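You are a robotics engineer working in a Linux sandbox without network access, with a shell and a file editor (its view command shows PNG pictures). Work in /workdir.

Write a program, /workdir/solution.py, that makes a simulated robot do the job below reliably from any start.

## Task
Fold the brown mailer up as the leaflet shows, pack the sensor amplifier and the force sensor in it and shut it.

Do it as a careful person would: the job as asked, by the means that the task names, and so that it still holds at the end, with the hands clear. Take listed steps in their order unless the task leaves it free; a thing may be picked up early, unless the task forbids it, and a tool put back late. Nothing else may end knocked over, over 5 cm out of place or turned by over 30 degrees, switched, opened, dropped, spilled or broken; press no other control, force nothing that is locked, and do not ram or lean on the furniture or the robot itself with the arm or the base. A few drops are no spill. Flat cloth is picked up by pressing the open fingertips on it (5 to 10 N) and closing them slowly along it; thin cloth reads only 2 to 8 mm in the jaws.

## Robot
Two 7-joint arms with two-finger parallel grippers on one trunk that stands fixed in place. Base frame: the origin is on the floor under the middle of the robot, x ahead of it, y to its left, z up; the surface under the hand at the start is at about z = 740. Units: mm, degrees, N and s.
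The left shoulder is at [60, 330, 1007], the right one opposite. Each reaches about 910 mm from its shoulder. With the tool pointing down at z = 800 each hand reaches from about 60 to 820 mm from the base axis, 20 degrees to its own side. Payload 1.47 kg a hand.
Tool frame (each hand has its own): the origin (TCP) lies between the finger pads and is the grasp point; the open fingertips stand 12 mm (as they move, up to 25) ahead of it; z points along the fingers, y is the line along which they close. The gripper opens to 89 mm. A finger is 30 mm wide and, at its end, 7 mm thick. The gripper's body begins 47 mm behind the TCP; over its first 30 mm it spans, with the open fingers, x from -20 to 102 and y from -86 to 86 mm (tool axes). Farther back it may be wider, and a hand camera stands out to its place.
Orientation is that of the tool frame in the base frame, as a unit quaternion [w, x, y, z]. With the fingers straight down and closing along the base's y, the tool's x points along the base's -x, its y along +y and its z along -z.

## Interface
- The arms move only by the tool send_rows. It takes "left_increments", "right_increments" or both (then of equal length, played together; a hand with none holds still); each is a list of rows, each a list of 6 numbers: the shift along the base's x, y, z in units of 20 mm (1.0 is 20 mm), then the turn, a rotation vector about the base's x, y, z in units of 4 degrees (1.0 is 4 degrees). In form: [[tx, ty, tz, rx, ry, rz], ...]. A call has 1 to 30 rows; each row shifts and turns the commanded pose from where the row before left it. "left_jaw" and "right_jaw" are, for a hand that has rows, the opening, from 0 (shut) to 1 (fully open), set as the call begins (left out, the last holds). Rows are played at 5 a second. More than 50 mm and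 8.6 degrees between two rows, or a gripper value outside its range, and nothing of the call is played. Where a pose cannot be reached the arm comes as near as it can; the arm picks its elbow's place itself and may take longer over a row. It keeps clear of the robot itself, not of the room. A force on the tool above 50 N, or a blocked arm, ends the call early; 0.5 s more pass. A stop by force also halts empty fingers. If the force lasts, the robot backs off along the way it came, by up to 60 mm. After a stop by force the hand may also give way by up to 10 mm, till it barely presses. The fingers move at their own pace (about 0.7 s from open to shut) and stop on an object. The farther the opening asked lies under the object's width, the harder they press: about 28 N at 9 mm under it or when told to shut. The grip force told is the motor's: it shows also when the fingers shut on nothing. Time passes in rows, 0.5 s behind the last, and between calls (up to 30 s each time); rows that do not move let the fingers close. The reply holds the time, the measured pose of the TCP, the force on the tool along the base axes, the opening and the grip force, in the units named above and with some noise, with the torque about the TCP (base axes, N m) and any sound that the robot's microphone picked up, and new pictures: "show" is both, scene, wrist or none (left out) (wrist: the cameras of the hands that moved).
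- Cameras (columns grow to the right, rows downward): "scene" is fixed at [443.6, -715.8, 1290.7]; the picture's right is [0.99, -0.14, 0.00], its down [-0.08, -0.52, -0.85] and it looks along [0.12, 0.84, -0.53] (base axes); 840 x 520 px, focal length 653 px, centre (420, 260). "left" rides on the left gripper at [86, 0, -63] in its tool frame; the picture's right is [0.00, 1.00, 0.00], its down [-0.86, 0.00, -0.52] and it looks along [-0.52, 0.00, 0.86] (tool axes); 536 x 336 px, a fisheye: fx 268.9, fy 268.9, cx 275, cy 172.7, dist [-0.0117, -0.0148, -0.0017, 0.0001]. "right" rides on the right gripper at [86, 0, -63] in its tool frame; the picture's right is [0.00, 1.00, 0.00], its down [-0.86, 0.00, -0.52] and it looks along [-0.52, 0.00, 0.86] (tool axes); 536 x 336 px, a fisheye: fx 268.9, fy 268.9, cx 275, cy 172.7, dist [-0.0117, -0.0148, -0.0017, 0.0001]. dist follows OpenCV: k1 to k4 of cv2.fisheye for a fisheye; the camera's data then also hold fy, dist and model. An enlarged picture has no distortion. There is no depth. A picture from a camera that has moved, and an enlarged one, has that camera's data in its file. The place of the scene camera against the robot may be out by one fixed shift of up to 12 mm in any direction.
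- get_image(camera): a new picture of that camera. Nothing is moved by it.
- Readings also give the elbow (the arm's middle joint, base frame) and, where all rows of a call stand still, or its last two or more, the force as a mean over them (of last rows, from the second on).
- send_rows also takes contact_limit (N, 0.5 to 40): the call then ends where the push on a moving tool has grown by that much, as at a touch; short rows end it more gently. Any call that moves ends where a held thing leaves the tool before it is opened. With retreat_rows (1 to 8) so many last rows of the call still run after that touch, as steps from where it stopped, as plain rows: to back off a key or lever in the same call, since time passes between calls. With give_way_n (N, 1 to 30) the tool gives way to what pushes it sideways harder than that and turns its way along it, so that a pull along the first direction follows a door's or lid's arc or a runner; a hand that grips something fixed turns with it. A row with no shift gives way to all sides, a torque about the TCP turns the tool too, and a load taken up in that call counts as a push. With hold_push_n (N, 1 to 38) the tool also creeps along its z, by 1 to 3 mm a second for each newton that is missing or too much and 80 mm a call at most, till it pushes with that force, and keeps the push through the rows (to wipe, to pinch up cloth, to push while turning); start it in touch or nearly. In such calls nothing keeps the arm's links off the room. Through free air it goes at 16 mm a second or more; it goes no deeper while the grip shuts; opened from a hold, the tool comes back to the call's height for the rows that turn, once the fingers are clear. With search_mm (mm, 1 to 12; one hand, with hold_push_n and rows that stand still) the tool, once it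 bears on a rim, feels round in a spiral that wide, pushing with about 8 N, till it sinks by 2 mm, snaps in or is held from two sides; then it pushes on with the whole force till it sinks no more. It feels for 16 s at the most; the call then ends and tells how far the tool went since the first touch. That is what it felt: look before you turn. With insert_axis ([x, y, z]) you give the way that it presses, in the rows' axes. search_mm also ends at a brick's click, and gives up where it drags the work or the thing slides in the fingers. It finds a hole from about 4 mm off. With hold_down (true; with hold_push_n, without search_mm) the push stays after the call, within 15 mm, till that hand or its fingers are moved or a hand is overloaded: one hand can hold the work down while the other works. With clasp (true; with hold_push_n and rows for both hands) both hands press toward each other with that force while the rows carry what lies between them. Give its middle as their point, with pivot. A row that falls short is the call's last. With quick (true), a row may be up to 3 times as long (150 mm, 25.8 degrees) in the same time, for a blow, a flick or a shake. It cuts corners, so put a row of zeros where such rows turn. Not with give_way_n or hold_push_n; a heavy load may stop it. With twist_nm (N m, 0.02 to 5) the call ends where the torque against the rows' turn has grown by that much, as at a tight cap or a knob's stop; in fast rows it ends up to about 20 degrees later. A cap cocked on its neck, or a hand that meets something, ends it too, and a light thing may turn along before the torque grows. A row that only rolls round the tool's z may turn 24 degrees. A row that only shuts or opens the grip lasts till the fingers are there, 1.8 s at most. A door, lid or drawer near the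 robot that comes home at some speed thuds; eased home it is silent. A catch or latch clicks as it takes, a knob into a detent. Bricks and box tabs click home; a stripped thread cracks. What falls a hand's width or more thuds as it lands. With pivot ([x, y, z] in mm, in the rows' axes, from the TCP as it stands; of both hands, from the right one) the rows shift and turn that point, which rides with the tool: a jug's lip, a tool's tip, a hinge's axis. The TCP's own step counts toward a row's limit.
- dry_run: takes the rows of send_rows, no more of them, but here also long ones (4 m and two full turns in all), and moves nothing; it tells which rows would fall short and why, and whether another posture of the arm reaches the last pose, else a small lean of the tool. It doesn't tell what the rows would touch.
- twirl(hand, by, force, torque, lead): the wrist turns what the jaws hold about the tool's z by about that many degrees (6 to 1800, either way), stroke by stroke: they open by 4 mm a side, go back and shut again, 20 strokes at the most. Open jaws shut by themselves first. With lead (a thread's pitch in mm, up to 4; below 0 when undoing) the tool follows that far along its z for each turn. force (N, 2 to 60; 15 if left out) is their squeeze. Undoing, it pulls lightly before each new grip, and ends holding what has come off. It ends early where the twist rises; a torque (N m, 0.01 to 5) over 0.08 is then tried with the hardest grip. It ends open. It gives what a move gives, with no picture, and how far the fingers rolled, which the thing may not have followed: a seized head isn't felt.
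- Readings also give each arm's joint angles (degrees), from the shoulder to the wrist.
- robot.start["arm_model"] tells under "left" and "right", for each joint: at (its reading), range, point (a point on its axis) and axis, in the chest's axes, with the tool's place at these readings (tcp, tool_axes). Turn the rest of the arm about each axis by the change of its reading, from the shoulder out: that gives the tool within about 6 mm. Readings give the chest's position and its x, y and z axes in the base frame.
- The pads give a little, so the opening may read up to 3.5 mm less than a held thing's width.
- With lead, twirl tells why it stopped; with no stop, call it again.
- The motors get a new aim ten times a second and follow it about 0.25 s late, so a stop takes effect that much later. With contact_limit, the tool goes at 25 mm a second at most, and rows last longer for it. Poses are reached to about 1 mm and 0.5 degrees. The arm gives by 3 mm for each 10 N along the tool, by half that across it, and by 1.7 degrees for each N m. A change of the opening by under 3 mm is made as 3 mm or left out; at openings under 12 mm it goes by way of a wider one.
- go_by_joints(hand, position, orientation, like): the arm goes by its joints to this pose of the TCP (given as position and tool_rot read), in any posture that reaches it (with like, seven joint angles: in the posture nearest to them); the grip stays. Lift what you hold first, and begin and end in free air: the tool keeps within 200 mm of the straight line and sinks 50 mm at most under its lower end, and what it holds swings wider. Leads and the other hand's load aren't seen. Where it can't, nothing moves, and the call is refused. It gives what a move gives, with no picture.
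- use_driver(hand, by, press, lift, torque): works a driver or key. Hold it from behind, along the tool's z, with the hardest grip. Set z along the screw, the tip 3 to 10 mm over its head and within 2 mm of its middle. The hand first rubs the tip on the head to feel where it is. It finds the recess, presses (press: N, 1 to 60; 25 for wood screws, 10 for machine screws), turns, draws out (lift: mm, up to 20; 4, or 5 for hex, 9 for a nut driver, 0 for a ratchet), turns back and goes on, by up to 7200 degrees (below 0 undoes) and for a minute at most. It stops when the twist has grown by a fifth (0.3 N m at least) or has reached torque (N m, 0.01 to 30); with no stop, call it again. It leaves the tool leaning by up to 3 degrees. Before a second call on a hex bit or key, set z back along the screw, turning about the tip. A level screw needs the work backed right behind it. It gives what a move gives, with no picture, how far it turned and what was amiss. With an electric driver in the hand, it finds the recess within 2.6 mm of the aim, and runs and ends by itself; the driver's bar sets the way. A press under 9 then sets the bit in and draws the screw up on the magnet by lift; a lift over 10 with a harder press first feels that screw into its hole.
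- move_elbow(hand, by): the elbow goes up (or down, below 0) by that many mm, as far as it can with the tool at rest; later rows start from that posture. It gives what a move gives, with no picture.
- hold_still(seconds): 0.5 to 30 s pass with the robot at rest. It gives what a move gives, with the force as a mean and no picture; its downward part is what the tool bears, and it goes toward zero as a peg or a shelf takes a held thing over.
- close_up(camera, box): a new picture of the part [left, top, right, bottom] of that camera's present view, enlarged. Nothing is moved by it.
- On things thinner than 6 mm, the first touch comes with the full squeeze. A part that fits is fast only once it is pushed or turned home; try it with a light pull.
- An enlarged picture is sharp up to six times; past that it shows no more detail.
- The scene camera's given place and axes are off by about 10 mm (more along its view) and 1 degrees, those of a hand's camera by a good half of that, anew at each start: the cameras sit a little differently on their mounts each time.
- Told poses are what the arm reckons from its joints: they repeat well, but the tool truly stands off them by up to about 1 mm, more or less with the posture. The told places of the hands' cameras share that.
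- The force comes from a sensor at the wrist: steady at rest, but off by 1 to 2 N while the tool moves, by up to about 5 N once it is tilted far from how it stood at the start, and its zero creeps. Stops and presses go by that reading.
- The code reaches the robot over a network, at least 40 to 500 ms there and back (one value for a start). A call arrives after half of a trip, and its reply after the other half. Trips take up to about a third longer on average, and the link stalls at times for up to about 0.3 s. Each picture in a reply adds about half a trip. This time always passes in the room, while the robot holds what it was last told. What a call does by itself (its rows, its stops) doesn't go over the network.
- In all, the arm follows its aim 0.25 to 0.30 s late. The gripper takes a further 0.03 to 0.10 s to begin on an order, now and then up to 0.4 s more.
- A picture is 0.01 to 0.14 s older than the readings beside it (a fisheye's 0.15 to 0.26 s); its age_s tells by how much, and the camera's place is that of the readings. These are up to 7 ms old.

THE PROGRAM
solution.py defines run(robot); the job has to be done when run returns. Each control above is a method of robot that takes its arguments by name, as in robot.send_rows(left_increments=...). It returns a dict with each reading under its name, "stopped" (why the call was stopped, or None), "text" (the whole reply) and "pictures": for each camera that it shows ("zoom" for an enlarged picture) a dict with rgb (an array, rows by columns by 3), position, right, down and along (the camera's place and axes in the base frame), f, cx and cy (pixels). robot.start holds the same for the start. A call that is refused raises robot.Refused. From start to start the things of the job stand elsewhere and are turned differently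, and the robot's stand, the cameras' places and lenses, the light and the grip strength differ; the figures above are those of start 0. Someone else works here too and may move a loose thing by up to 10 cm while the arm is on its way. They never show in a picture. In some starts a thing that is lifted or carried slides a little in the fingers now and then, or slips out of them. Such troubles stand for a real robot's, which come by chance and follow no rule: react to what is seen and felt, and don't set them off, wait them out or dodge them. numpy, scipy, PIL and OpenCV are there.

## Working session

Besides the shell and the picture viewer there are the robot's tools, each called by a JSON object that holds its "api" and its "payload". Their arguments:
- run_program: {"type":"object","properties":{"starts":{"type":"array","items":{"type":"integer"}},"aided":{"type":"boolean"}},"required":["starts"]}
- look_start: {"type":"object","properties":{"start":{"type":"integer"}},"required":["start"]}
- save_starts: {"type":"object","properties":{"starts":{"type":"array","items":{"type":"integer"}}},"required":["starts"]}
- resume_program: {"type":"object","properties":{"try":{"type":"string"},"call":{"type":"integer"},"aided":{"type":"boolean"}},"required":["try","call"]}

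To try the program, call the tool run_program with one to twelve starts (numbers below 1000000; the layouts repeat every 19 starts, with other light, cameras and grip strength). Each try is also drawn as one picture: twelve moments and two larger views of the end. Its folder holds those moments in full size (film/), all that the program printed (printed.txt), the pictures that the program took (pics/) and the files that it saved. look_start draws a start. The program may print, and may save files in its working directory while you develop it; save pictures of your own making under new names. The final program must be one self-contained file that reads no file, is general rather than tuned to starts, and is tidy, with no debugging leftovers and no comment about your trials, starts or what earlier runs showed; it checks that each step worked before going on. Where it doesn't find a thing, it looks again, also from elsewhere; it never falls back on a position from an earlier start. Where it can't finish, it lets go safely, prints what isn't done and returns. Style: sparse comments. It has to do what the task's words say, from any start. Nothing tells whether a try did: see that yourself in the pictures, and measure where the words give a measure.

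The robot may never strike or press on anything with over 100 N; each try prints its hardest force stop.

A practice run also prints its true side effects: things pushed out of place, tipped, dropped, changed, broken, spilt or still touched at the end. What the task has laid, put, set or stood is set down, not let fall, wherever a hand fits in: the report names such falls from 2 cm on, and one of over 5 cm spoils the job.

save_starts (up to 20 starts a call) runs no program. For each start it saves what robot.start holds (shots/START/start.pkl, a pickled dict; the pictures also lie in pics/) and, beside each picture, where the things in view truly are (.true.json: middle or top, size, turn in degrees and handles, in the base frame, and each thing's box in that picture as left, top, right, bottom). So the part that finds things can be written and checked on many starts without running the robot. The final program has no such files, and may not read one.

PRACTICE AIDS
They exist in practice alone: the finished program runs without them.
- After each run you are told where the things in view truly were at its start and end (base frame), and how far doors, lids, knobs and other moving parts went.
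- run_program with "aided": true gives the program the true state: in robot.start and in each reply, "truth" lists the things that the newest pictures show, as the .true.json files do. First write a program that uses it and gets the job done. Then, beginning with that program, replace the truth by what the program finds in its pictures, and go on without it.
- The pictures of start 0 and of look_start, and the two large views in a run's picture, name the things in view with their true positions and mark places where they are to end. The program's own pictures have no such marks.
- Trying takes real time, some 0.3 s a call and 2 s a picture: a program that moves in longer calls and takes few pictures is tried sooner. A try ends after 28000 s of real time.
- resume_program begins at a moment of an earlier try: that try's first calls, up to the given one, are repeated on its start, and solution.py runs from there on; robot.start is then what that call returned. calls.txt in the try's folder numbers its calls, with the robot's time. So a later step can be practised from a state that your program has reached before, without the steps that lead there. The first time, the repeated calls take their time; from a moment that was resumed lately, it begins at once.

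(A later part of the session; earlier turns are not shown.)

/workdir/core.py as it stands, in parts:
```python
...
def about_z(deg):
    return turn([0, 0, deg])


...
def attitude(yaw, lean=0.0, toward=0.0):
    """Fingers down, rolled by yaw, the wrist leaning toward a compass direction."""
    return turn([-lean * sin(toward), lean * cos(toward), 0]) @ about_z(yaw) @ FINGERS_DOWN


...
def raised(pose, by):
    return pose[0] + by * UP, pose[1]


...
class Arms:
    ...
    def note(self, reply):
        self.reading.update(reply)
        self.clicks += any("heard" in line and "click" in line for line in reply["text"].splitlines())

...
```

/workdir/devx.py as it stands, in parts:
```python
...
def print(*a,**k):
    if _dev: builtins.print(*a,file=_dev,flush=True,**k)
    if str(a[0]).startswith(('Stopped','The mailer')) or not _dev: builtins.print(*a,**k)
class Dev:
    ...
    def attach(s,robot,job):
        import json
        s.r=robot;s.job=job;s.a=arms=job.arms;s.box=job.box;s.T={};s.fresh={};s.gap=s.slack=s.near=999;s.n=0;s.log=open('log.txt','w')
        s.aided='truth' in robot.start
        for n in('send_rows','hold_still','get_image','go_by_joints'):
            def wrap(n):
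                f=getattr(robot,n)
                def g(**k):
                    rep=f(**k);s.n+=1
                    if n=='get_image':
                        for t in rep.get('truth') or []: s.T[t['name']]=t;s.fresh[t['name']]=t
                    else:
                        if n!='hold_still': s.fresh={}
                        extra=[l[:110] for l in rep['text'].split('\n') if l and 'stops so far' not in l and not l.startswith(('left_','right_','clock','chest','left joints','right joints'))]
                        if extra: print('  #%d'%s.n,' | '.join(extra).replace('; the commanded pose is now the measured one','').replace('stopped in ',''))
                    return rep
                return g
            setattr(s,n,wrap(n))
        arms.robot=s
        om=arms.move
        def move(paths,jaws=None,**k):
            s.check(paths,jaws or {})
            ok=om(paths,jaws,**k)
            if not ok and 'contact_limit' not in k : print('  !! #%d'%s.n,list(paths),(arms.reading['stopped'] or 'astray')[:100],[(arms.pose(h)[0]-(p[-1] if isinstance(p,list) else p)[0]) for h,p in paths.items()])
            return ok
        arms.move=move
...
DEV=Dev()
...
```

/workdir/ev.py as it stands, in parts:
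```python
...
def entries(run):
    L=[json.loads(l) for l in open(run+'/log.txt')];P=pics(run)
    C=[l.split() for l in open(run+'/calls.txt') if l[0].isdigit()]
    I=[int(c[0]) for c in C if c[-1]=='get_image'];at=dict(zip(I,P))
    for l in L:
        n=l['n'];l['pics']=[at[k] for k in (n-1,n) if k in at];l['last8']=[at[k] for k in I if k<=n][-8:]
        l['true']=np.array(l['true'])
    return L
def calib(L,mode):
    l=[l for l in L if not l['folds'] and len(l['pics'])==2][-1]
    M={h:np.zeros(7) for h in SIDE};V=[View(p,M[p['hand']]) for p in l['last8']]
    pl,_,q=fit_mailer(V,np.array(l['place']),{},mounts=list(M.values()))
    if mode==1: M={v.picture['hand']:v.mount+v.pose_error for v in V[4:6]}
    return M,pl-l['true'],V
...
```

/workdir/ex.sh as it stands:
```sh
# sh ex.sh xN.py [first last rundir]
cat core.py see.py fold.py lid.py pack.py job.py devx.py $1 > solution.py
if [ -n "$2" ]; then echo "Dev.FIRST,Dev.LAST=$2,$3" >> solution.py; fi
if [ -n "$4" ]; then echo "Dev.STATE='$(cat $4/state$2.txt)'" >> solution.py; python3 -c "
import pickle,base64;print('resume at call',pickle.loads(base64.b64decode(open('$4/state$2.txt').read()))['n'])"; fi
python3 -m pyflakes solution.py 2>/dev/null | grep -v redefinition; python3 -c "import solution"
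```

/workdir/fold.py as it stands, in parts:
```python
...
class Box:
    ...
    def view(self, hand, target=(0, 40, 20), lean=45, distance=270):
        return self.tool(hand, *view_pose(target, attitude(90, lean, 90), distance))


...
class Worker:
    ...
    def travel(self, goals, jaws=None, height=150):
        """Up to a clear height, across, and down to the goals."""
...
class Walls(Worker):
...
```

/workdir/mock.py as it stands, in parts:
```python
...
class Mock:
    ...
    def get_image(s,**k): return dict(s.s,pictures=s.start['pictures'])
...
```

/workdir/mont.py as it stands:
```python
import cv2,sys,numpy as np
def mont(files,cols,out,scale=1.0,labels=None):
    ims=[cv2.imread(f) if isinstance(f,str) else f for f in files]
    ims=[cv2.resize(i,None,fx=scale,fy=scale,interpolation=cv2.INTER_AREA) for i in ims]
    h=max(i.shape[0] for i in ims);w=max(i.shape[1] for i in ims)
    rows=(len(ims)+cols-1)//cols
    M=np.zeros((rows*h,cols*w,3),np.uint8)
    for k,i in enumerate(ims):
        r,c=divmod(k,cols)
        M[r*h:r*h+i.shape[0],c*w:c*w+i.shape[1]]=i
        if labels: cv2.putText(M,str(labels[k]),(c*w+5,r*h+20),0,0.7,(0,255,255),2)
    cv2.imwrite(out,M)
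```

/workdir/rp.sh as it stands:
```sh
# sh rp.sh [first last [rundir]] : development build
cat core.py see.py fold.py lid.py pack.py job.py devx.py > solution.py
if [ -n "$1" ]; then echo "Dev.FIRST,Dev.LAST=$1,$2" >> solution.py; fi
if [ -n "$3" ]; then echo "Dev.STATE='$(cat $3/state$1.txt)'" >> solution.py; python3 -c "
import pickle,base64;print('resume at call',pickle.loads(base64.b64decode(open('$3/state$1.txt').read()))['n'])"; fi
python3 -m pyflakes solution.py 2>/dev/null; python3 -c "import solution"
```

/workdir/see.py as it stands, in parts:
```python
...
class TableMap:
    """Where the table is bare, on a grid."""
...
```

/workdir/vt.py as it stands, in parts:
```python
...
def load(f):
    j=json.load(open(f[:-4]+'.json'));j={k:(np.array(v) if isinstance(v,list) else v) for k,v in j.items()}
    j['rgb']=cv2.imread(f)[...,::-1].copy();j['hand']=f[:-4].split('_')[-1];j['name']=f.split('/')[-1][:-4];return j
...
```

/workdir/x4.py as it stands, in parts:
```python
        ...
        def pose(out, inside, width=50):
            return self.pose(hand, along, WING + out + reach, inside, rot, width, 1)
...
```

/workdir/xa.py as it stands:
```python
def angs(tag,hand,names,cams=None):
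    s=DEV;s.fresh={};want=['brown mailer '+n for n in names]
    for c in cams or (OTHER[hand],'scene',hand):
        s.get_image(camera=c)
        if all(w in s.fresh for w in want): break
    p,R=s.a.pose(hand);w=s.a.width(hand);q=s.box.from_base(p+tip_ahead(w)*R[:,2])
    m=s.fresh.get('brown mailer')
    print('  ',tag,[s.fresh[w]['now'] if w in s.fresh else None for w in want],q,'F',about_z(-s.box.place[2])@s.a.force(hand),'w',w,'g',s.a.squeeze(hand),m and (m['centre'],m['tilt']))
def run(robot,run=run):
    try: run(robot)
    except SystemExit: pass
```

```bash
cd /workdir; python3 - <<'E'
s=open('devx.py').read()
s=s.replace('''                    rep=f(**k);s.n+=1
''','''                    rep=f(**k);s.n+=1
                    if n=='send_rows': s.jl.write(json.dumps([s.n,rep['left_joint angles'],rep['right_joint angles'],rep['left_elbow'],rep['right_elbow']])+'\\n');s.jl.flush()
''').replace("s.log=open('log.txt','w')","s.log=open('log.txt','w');s.jl=open('joints.txt','w')")
s=s.replace("if l and 'stops so far' not in l","if l and 'stops so far' not in l and 'trunk or arm so far' not in l")
s=s.replace("for n in('send_rows','hold_still','get_image','go_by_joints'):","for n in('send_rows','hold_still','get_image','go_by_joints','move_elbow'):")
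open('devx.py','w').write(s)
E
cat > fk.py <<'E'
def links(model,q):
    P=np.array(model['point']+[model['tcp']],float);A=np.array(model['axis'],float)
    for i in range(7):
        R=Rotation.from_rotvec(A[i]*(q[i]-model['at'][i]),degrees=True).as_matrix()
        P[i+1:]=(P[i+1:]-P[i])@R.T+P[i];A[i+1:]=A[i+1:]@R.T
    return P+[0,0,1007],A
E
cat xa.py fk.py > x5.py; python3 - >> x5.py <<'E'
import pickle
print('AM=',pickle.load(open('shots/1/start.pkl','rb'))['arm_model'])
E
cat >> x5.py <<'E'
def fold_ear(self,hand,end):
    arms=self.arms
    def rep(t):
        q=arms.reading[hand+'_joint angles'];P,A=links(AM[hand],q)
        print(t,q,'elbow',P[3].round(),'j5',(P[4]+77.5*A[4]*0).round(),A[4].round(2).tolist(),'j7',P[6].round(),'tcp',P[7].round())
    rep('view')
    goal=raised(self.box.pose(hand, (end * 78, 140, 24), about_z(-15 * end) @ attitude(0, 56, 90)),70)
    self.travel({hand:goal},{hand:0},24);rep('goal')
    DEV.get_image(camera='scene')
    arms.note(DEV.move_elbow(hand=hand,by=300));rep('up');print(arms.reading['text'][-200:])
    DEV.get_image(camera='scene')
    arms.aim[hand]=arms.pose(hand)
    arms.move({hand:raised(goal,-30)});rep('down30')
    arms.move({hand:raised(self.box.pose(hand, (10, 140, 24), attitude(0, 56, 90)),50)});rep('mid')
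    arms.move({hand:raised(self.box.pose(hand, (-78, 140, 24), about_z(15)@attitude(0, 56, 90)),50)});rep('front')
    arms.move({hand:raised(self.box.pose(hand, (0, 225, 12), attitude(0, 48, 90)),70)});rep('roll')
    arms.move({hand:self.box.view(hand)});rep('view')
    self.travel({hand:goal},{hand:0},24);rep('goal')
    raise SystemExit
Walls.fold_ear=fold_ear
E
sh ex.sh x5.py 2 2 runs/049_start1
```

```text
resume at call 141
```

{"api": "resume_program", "payload": {"try": "049_start1", "call": 141, "aided": false}}

```text
start 1: the program ran to its end; ended at 260 s after 13 calls; force stops 0; side effects: mailer front is still touched; picture: runs/054_start1/film.png
truly, at the start (base frame, mm): brown mailer middle [486.0, -100.0, 741.0], turned -88.0 degrees; sensor amplifier middle [630.0, 66.0, 748.0], turned -7.0 degrees; brown mailer inside top [490.0, -100.0, 742.0], turned -88.0 degrees; force sensor middle [676.0, -336.0, 749.0], turned 129.0 degrees; brown mailer left inner wall middle [481.0, 71.0, 741.0], turned to -0.0 degrees (shut 90.0, open 0.0); brown mailer left wall top middle [482.0, 41.0, 741.0], turned to -0.0 degrees (shut 90.0, open 0.0); brown mailer left outer wall middle [483.0, 10.0, 741.0], turned to -0.0 degrees (shut 90.0, open 0.0); brown mailer left front ear middle [410.0, -4.0, 741.0], turned to -0.0 degrees (shut 90.0, open 0.0); red bridge middle [478.0, 280.0, 745.0], turned -75.0 degrees; brown mailer right front ear middle [416.0, -201.0, 741.0], turned to -0.0 degrees (shut 90.0, open 0.0); end cap middle [573.0, 250.0, 747.0], turned -90.0 degrees; brown mailer left back ear middle [556.0, 0.0, 741.0], turned to 0.0 degrees (shut 90.0, open 0.0); brown mailer right inner wall middle [491.0, -272.0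, 741.0], turned to -0.0 degrees (shut 90.0, open 0.0); brown mailer right wall top middle [490.0, -242.0, 741.0], turned to -0.0 degrees (shut 90.0, open 0.0); brown mailer right outer wall middle [489.0, -210.0, 741.0], turned to -0.0 degrees (shut 90.0, open 0.0); end cap middle [573.0, 305.0, 747.0], turned -90.0 degrees
truly, at the end (base frame, mm): brown mailer middle [468.0, -55.0, 741.0], turned -90.0 degrees; sensor amplifier middle [664.0, 164.0, 748.0], turned 0.0 degrees; brown mailer inside top [472.0, -55.0, 742.0], turned -90.0 degrees; force sensor middle [676.0, -336.0, 749.0], turned 129.0 degrees; brown mailer right front ear middle [420.0, -153.0, 768.0], turned to -1.1 degrees (shut 90.0, open 0.0); brown mailer front wall middle [420.0, -55.0, 770.0], turned to 86.9 degrees (shut 90.0, open 0.0); brown mailer left lid wing middle [546.0, 39.0, 839.0], turned to -0.1 degrees (shut 90.0, open 0.0); brown mailer right outer wall middle [467.0, -165.0, 741.0], turned to 0.2 degrees (shut 90.0, open 0.0); brown mailer left back ear middle [523.0, 43.0, 767.0], turned to 0.1 degrees (shut 90.0, open 0.0); brown mailer right wall top middle [467.0, -196.0, 741.0], turned to -0.0 degrees (shut 90.0, open 0.0); brown mailer right back ear middle [522.0, -153.0, 767.0], turned to 0.2 degrees (shut 90.0, open 0.0); brown mailer back wall middle [523.0, -55.0, 769.0], turned to 72.2 degrees (shut 90.0, open 0.0); brown mailer left inner wall middle [469.0, 117.0, 742.0], turned to 0.0 degrees (shut 90.0, open 0.0); brown mailer left wall top middle [469.0, 87.0, 741.0], turned to 1.2 degrees (shut 90.0, open 0.0); brown mailer right lid wing middle [545.0, -149.0, 839.0], turned to 0.2 degrees (shut 90.0, open 0.0); brown mailer right inner wall middle [467.0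, -227.0, 741.0], turned to -0.0 degrees (shut 90.0, open 0.0)
truly, parts that move: brown mailer left inner wall turns from 90 (shut) to 0 (open) degrees: -0 at the start, -0 to -0 on the way, 0 at the end; brown mailer left wall top turns from 90 (shut) to 0 (open) degrees: -0 at the start, -0 to 2.3 on the way, 1.2 at the end; brown mailer left outer wall turns from 90 (shut) to 0 (open) degrees: -0 at the start, -2.7 to 2.4 on the way, 0 at the end; brown mailer left front ear turns from 90 (shut) to 0 (open) degrees: -0 at the start, -4.6 to -0 on the way, -1.1 at the end; brown mailer right front ear turns from 90 (shut) to 0 (open) degrees: -0 at the start, -4.1 to -0 on the way, -1.1 at the end; brown mailer left back ear turns from 90 (shut) to 0 (open) degrees: 0 at the start, -0.7 to 0.3 on the way, 0.1 at the end; brown mailer right inner wall turns from 90 (shut) to 0 (open) degrees: -0 at the start, -0 to -0 on the way, -0 at the end; brown mailer right wall top turns from 90 (shut) to 0 (open) degrees: -0 at the start, -0 to -0 on the way, -0 at the end
```

```bash
cd /workdir; cut -c1-230 runs/054_start1/dev.txt; python3 -c "
import glob
from mont import *
f=sorted(glob.glob('runs/054_start1/pics/*scene.png'))[-2:]
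mont(f,2,'v/a.png',0.9,['a','b'])"
```

```text
== 2 fold_ears #141 t241 gap 999 slack 999
#144 [467.8 -55.4  -0.2] err  q1.03 back 73 lid -1
view [30.7, 1.6, -19.0, 134.8, 61.5, 52.6, -121.8] elbow [ 118.  315. 1299.] j5 [ 405.  258. 1104.] [-0.68, 0.13, 0.72] j7 [ 470.  217. 1008.] tcp [471. 111. 902.]
goal [-54.8, 74.9, 76.3, 109.4, -19.8, 50.6, -175.3] elbow [ 267.  534. 1071.] j5 [533. 325. 981.] [-0.6, 0.74, 0.3] j7 [585. 224. 932.] tcp [552. 104. 848.]
  #147 left hand out of reach, approached as far as the arm can: row 1
up [-54.8, 74.8, 76.3, 109.4, -19.7, 50.6, -175.2] elbow [ 267.  534. 1072.] j5 [533. 325. 981.] [-0.6, 0.74, 0.3] j7 [585. 224. 932.] tcp [552. 104. 848.]
right_joint angles: [16.6, 6.8, 7.5, 145.1, 71.9, 30.2, -131.5]
right_elbow: [141.0, -298.9, 1292.1]
chest position: [-0.1, 0.1, 1007.1]
chest axes: [[1.0, 0.0, 0.0], [0.0, 1.0, 0.0], [0.0, 0.0, 1.0]]
down30 [-54.3, 79.2, 74.6, 109.0, -24.1, 49.6, -175.1] elbow [ 271.  536. 1048.] j5 [532. 324. 950.] [-0.58, 0.75, 0.31] j7 [583. 222. 901.] tcp [550. 103. 818.]
mid [-70.3, 76.0, 74.1, 137.2, -38.0, 25.2, -155.5] elbow [ 205.  584. 1064.] j5 [408. 327. 939.] [-0.39, 0.85, 0.36] j7 [478. 229. 911.] tcp [478. 104. 828.]
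front [-74.2, 55.0, 66.2, 163.4, -44.7, -10.3, -140.4] elbow [ 175.  560. 1158.] j5 [269. 314. 925.] [-0.06, 0.76, 0.64] j7 [353. 225. 911.] tcp [384. 104. 828.]
roll [-83.9, 71.9, 80.4, 139.2, -37.9, 38.5, -157.2] elbow [ 141.  604. 1090.] j5 [399. 392. 980.] [-0.57, 0.75, 0.34] j7 [468. 299. 938.] tcp [467. 187. 838.]
view [-74.7, 44.2, 90.0, 140.1, -0.3, 29.3, -78.8] elbow [ 165.  513. 1217.] j5 [ 395.  296. 1064.] [-0.48, 0.69, 0.55] j7 [ 469.  217. 1006.] tcp [468. 111. 900.]
goal [-56.5, 84.1, 81.1, 108.4, -31.8, 54.6, -167.6] elbow [ 265.  545. 1029.] j5 [537. 331. 972.] [-0.62, 0.77, 0.18] j7 [585. 225. 931.] tcp [552. 105. 847.]
```

View /workdir/v/a.png

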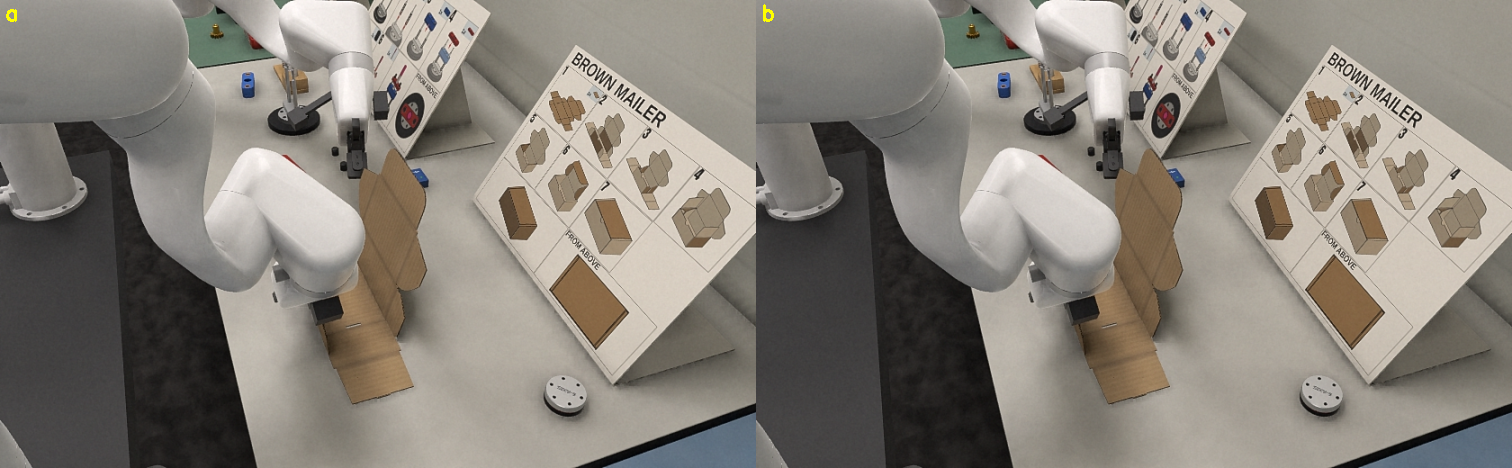

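```bash
cd /workdir; for s in 0 2 3 4 5 6 7 8 10; do echo "-- $s"; sed -n '/== 0/,/== 1/p;/== 4/,/== 5/p' runs/049_start$s/dev.txt | grep -v "changed by as much\|held \[\|Lbe\|^     " | sed 's/  */ /g;s/sensor amplifier/amp/;s/force sensor/fs/' | awk '/^ sensor|^ force/{sub(/\] \[.*/,"]")} /^#/{sub(/ err.*/,"")} /^ set/{next} {printf "%s;",substr($0,1,62)}'; echo; done; cat > t12.py <<'E'
from ev import *
for run in sorted(glob.glob('runs/049*')):
    L=entries(run);M,e,V=calib(L,0);T=TableMap(V)
    wide=ndimage.binary_opening(T.bare,np.ones((5,5)))
    print(run[9:],T.front_edge,T.LOW[1]+5*np.percentile(wide.argmax(1)[wide.any(1)],[20,35,50]),end='; ')
E
python3 t12.py
```

```text
-- 0
== 0 lay_out #0 t0 gap 999 slack 999; sensor [643.7 227.4 71.6]; force [ 614. -272. 0.];#18 [522.6 -78.4 19.1]; park fs [ 614. -272. 0.] [ 640. -290. 0.]; force [ 616. -271.6 0. ]; sensor [644.2 227.9 71.6]; force [ 635. -291.5 0. ];#55 [522.6 -78.3 19.1]; sensor [643.9 227.8 71.6]; force [ 635. -291.5 0. ];#81 [464.9 -43.7 2.6]; park amp [643.9 227.8 71.6] [435. 330. 0.]; sensor [643.7 229.6 71.6]; park fs [ 635. -291.5 0. ] [ 645. -285. 0.]; force [ 636.2 -289.5 0. ]; sensor [442.2 334. 0. ]; force [ 644. -285.5 0. ];#135 [465. -43.6 2.6];== 1 raise_walls #138 t260 gap 91 slack 98;== 4 pack #319 t645 gap 21 slack 187; sensor [442.2 331.2 0. ];#332 [468.1 -59.6 -1.7];#343 [465.4 -56. -2.5]; packed? amp [-5.9 25. 0. ]; force [ 646. -285.1 0. ];#356 [465. -56.6 -2.3];#367 [464.4 -60.8 -2.9]; packed? fs [ 4.2 -27.4 0. ];== 5 fold_flaps #367 t744 gap 999 slack 197;
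-- 2
== 0 lay_out #0 t0 gap 999 slack 999; sensor [711.8 263.5 138.8]; force [ 707. -188. 0.];#18 [589. -48.2 -38. ]; #24 row 5 (right hand): the held thing left the tool; #26 row 2 (right hand): the held thing left the tool; sensor [711.1 263.5 139.4]; force [ 671. -116. 0.];#46 [505. -40.4 -12.2]; #52 row 17 (right hand): the held thing left the tool; sensor [711.8 263.7 139.4]; force [645.5 -93.5 0. ];#73 [468.3 -51.6 -0.8]; park amp [711.8 263.7 139.4] [705. 265. 0.]; sensor [710.4 264.8 138.8]; park fs [645.5 -93.5 0. ] [ 680. -215. 0.]; force [646.7 -90.7 0. ]; sensor [703.2 265.8 0. ]; force [ 680. -215. 0.];#127 [468.3 -51.6 -0.8];== 1 raise_walls #130 t210 gap 91 slack 48;== 4 pack #307 t528 gap 21 slack 146; sensor [704.9 263.4 0. ];#320 [508.1 -60.4 -1.5]; held None (array([-1.8, -0. ]), 0);#331 [508.9 -57.2 -0.1]; packed? amp [ 1.2 26. 180. ]; force [ 683.6 -215.4 0. ];#344 [507.7 -57.9 -0.4];#355 [507. -61.2 -1.2]; packed? fs [ 0.1 -26. 0. ];== 5 fold_flaps #355 t613 gap 99 slack 136;
-- 3
== 0 lay_out #0 t0 gap 999 slack 999; sensor [721.8 141.2 68.2]; force [ 726.5 -200. 0. ];#18 [510.6 39.7 -38.3]; #24 row 6 (left hand): the held thing left the tool; sensor [722.3 140.8 68.2]; force [ 726.5 -201.5 0. ];#45 [469.2 -71.9 -7.2];== 1 raise_walls #48 t83 gap 56 slack 98;== 4 pack #222 t387 gap 21 slack 182; sensor [722.9 141.1 68.2];#235 [470. -53.7 -0.8];#246 [467.4 -49.7 -1.9]; packed? amp [-2.5 26.7 0. ]; force [ 726.9 -203.5 0. ];#259 [467.5 -50.4 -1.7];#270 [466.3 -54.1 -2.1]; packed? fs [ 5.4 -26.6 0. ];== 5 fold_flaps #270 t470 gap 999 slack 26;
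-- 4
== 0 lay_out #0 t0 gap 999 slack 999; sensor [555. 240.4 156. ]; force [ 545. -282.5 0. ];#18 [489.5 -86.4 -39.5]; #24 row 4 (right hand): the held thing left the tool; sensor [555.3 239.9 155.6]; force [ 566. -228.5 0. ];#45 [466.3 -50.5 -26. ]; park fs [ 566. -228.5 0. ] [ 640. -265. 0.]; force [ 568. -224.9 0. ]; sensor [555. 240.3 156. ]; force [ 639.5 -266. 0. ];#82 [466.4 -50.5 -26. ]; sensor [555. 239.1 155.6]; force [ 638. -266. 0.];#108 [473.5 -57.9 -4.1]; park amp [555. 239.1 155.6] [425. 320. 0.]; sensor [557.6 239.4 155.6]; sensor [422.8 319.8 0. ]; force [ 638. -266. 0.];#145 [473.5 -57.8 -4.2];== 1 raise_walls #148 t250 gap 91 slack 98;== 4 pack #325 t575 gap 20 slack 182; sensor [424.3 319.7 180. ];#338 [471.1 -56.2 -1.3]; held None (array([-0.8, -0.2]), 0);#349 [469.6 -52.4 -1.5]; packed? amp [ 2.1 24.9 0. ]; force [ 640. -264. 0.]; force [ 706.8 -242.8 0. ]; force [ 705.6 -243.2 0. ];#375 [469.6 -53.2 -1.3];#386 [468.9 -54.8 -0.9]; packed? fs [ 1.6 -29.2 0. ];== 5 fold_flaps #386 t676 gap 999 slack 130;
-- 5
== 0 lay_out #0 t0 gap 999 slack 999; sensor [681.1 227. 6.3]; force [ 590. -186.5 0. ];#18 [491.3 17.6 22.3]; park fs [ 590. -186.5 0. ] [ 640. -215. 0.]; force [ 592.8 -184.5 0. ]; sensor [681.1 227.1 5.7]; force [ 638. -215. 0.];#55 [491.2 17.7 22.3]; #61 row 15 (left hand): the held thing left the tool; sensor [680.5 227.4 6.3]; force [ 638. -213.5 0. ];#82 [460. -62.2 5.4];== 1 raise_walls #85 t131 gap 87 slack 98;== 4 pack #260 t435 gap 20 slack 183; sensor [682.6 228. 6.1];#273 [471.3 -57. -0.9];#284 [471.3 -53.8 -0.6]; packed? amp [-4.3 27.2 0. ]; force [ 639.2 -212.3 0. ];#297 [471.5 -54.1 -0.3];#308 [469.4 -56.7 -0.8]; packed? fs [ 4.8 -25.9 0. ];== 5 fold_flaps #308 t517 gap 999 slack 151;
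-- 6
== 0 lay_out #0 t0 gap 999 slack 999; sensor [565.4 204.8 20.2]; force [ 737. -210.5 0. ];#18 [474.8 -67.2 -19.7]; #25 row 2 (right hand): the held thing left the tool; sensor [565.5 204.7 20. ]; force [ 737. -210.5 0. ];#45 [468.5 -52.4 -0.6]; park amp [565.5 204.7 20. ] [430. 325. 0.]; sensor [567.5 206.8 19.7]; sensor [429.5 324.2 0. ]; force [ 737. -210.5 0. ];#82 [468.5 -52.4 -0.6];== 1 raise_walls #85 t167 gap 91 slack 98;== 4 pack #254 t526 gap 22 slack 185; sensor [430.7 324.2 0. ];#267 [470.5 -59. -2.3];#278 [470.2 -56.6 -1.8]; packed? amp [ 1.2 25.6 0. ]; force [ 740.6 -208.5 0. ];#291 [469.9 -57.3 -1.5];#302 [469.5 -59.2 -2.3]; packed? fs [ 2.3 -27.5 0. ];== 5 fold_flaps #302 t625 gap 999 slack 95;
-- 7
== 0 lay_out #0 t0 gap 999 slack 999; sensor [647. 140.5 0. ]; force [ 663.5 -288.5 0. ];#18 [ 449.2 -135.3 -31.8]; park fs [ 663.5 -288.5 0. ] [ 685. -310. 0.]; force [ 663.9 -287.3 0. ]; sensor [647. 140.5 0. ]; force [ 684.5 -309.5 0. ];#55 [ 449.2 -135.3 -31.8]; sensor [647. 141.2 0. ]; force [ 684.5 -309.5 0. ];#81 [467.6 -62.5 -8. ]; park amp [647. 141.2 0. ] [700. 95. 0.]; sensor [649.2 142.1 1.6]; sensor [698. 94.8 0. ]; force [ 684.5 -309.5 0. ];#118 [467.7 -62.5 -7.9];== 1 raise_walls #121 t218 gap 91 slack 76;== 4 pack #295 t562 gap 23 slack 178; sensor [702. 96.8 0. ];#308 [477.7 -56.3 -1.4];#319 [477.6 -52.8 -1.2]; packed? amp [ 0.2 26.4 0. ]; force [ 684.9 -309.9 0. ];#332 [477.4 -53.6 -1.1];#343 [473.5 -58.4 0.1]; packed? fs [ 6.7 -26. 0. ];== 5 fold_flaps #343 t653 gap 999 slack 99;
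-- 8
== 0 lay_out #0 t0 gap 999 slack 999; sensor [501.8 165.1 18.4]; force [ 617. -254. 0.];#18 [ 437.4 -110.4 20.9]; park amp [501.8 165.1 18.4] [405. 320. 0.]; sensor [503.3 166.3 17.5]; sensor [402.5 321.2 0. ]; force [ 617. -254. 0.];#55 [ 437.3 -110.4 20.9]; #61 row 4 (right hand): the held thing left the tool; sensor [401.8 320.5 0. ]; force [ 617. -254. 0.];#82 [463.9 -50.7 1.9]; park fs [ 617. -254. 0.] [ 640. -255. 0.]; force [ 619. -252.8 0. ]; sensor [401.8 319.8 0. ]; force [ 638. -255.5 0. ];#119 [463.9 -50.7 1.9];== 1 raise_walls #122 t186 gap 91 slack 98;== 4 pack #336 t543 gap 20 slack 183; sensor [403. 319. 0.];#349 [469.5 -54.1 -1.6];#360 [465.8 -51. -3.1]; packed? amp [-0.1 24.8 0. ]; force [ 640. -254.3 0. ];#373 [465.6 -52.3 -2.8];#384 [465. -53.3 -2.6]; packed? fs [ 1.6 -27.6 0. ];== 5 fold_flaps #384 t622 gap 999 slack 200;
-- 10
== 0 lay_out #0 t0 gap 999 slack 999; sensor [686.8 156.4 39.8]; force [ 678.5 -195.5 0. ];#18 [543.7 -38.7 -27. ]; park amp [686.8 156.4 39.8] [430. 320. 0.]; sensor [687.6 157.2 39.8]; park fs [ 678.5 -195.5 0. ] [ 680. -265. 0.]; force [ 680.5 -196.7 0. ]; sensor [428.8 322.8 0. ]; force [ 677. -263. 0.];#72 [543.7 -38.6 -27.1]; sensor [428.8 323.5 0. ]; force [ 677. -263. 0.];#98 [461.7 -42.2 -0.1];== 1 raise_walls #101 t175 gap 91 slack 98;== 4 pack #295 t548 gap 20 slack 180; sensor [428.3 321.5 0. ];#308 [471.2 -54.1 -0.9];#319 [470.8 -50.8 -0.3]; packed? amp [-0.1 27.2 0. ]; force [ 678.2 -265.8 0. ];#332 [470.7 -52.2 -0.1];#343 [470.2 -54.1 -1.1]; packed? fs [ 4.1 -27.5 0. ];== 5 fold_flaps #343 t639 gap 999 slack 162;
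start0 350.0 [-370. -370. -365.]; start1 300.0 [-415. -415. -415.]; start10 350.0 [-315. -315. -315.]; start2 450.0 [-265. -265. -265.]; start3 350.0 [-315. -315. -315.]; start4 350.0 [-320. -315. -315.]; start5 350.0 [-270. -270. -265.]; start6 350.0 [-320. -320. -315.]; start7 305.0 [-365. -365. -365.]; start8 300.0 [-365. -365. -365.]; 
```

```bash
cd /workdir && ls && wc -l core.py see.py fold.py lid.py pack.py job.py devx.py && cat rp.sh ex.sh
```

```text
core.py
dev.py
devx.py
e1.py
e10.py
e2.py
e3.py
e4.py
e5.py
e6.py
e7.py
e8.py
e9.py
ev.py
ex.sh
fk.py
fold.py
geo.py
gr.py
job.py
lay.py
lid.py
mk.py
mock.py
model.py
mont.py
old
outl.py
pack.py
pics
rect.py
rp.sh
runs
see.py
shots
solution.py
start0
t1.py
t10.py
t11.py
t12.py
t2.py
t3.py
t4.py
t5.py
t6.py
t7.py
t8.py
t9.py
truth.json
v
vt.py
x1.py
x2.py
x3.py
x4.py
x5.py
xa.py
zm.py
  223 core.py
  331 see.py
  389 fold.py
   85 lid.py
  159 pack.py
  159 job.py
  115 devx.py
 1461 total
# sh rp.sh [first last [rundir]] : development build
cat core.py see.py fold.py lid.py pack.py job.py devx.py > solution.py
if [ -n "$1" ]; then echo "Dev.FIRST,Dev.LAST=$1,$2" >> solution.py; fi
if [ -n "$3" ]; then echo "Dev.STATE='$(cat $3/state$1.txt)'" >> solution.py; python3 -c "
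import pickle,base64;print('resume at call',pickle.loads(base64.b64decode(open('$3/state$1.txt').read()))['n'])"; fi
python3 -m pyflakes solution.py 2>/dev/null; python3 -c "import solution"
# sh ex.sh xN.py [first last rundir]
cat core.py see.py fold.py lid.py pack.py job.py devx.py $1 > solution.py
if [ -n "$2" ]; then echo "Dev.FIRST,Dev.LAST=$2,$3" >> solution.py; fi
if [ -n "$4" ]; then echo "Dev.STATE='$(cat $4/state$2.txt)'" >> solution.py; python3 -c "
import pickle,base64;print('resume at call',pickle.loads(base64.b64decode(open('$4/state$2.txt').read()))['n'])"; fi
python3 -m pyflakes solution.py 2>/dev/null | grep -v redefinition; python3 -c "import solution"
```

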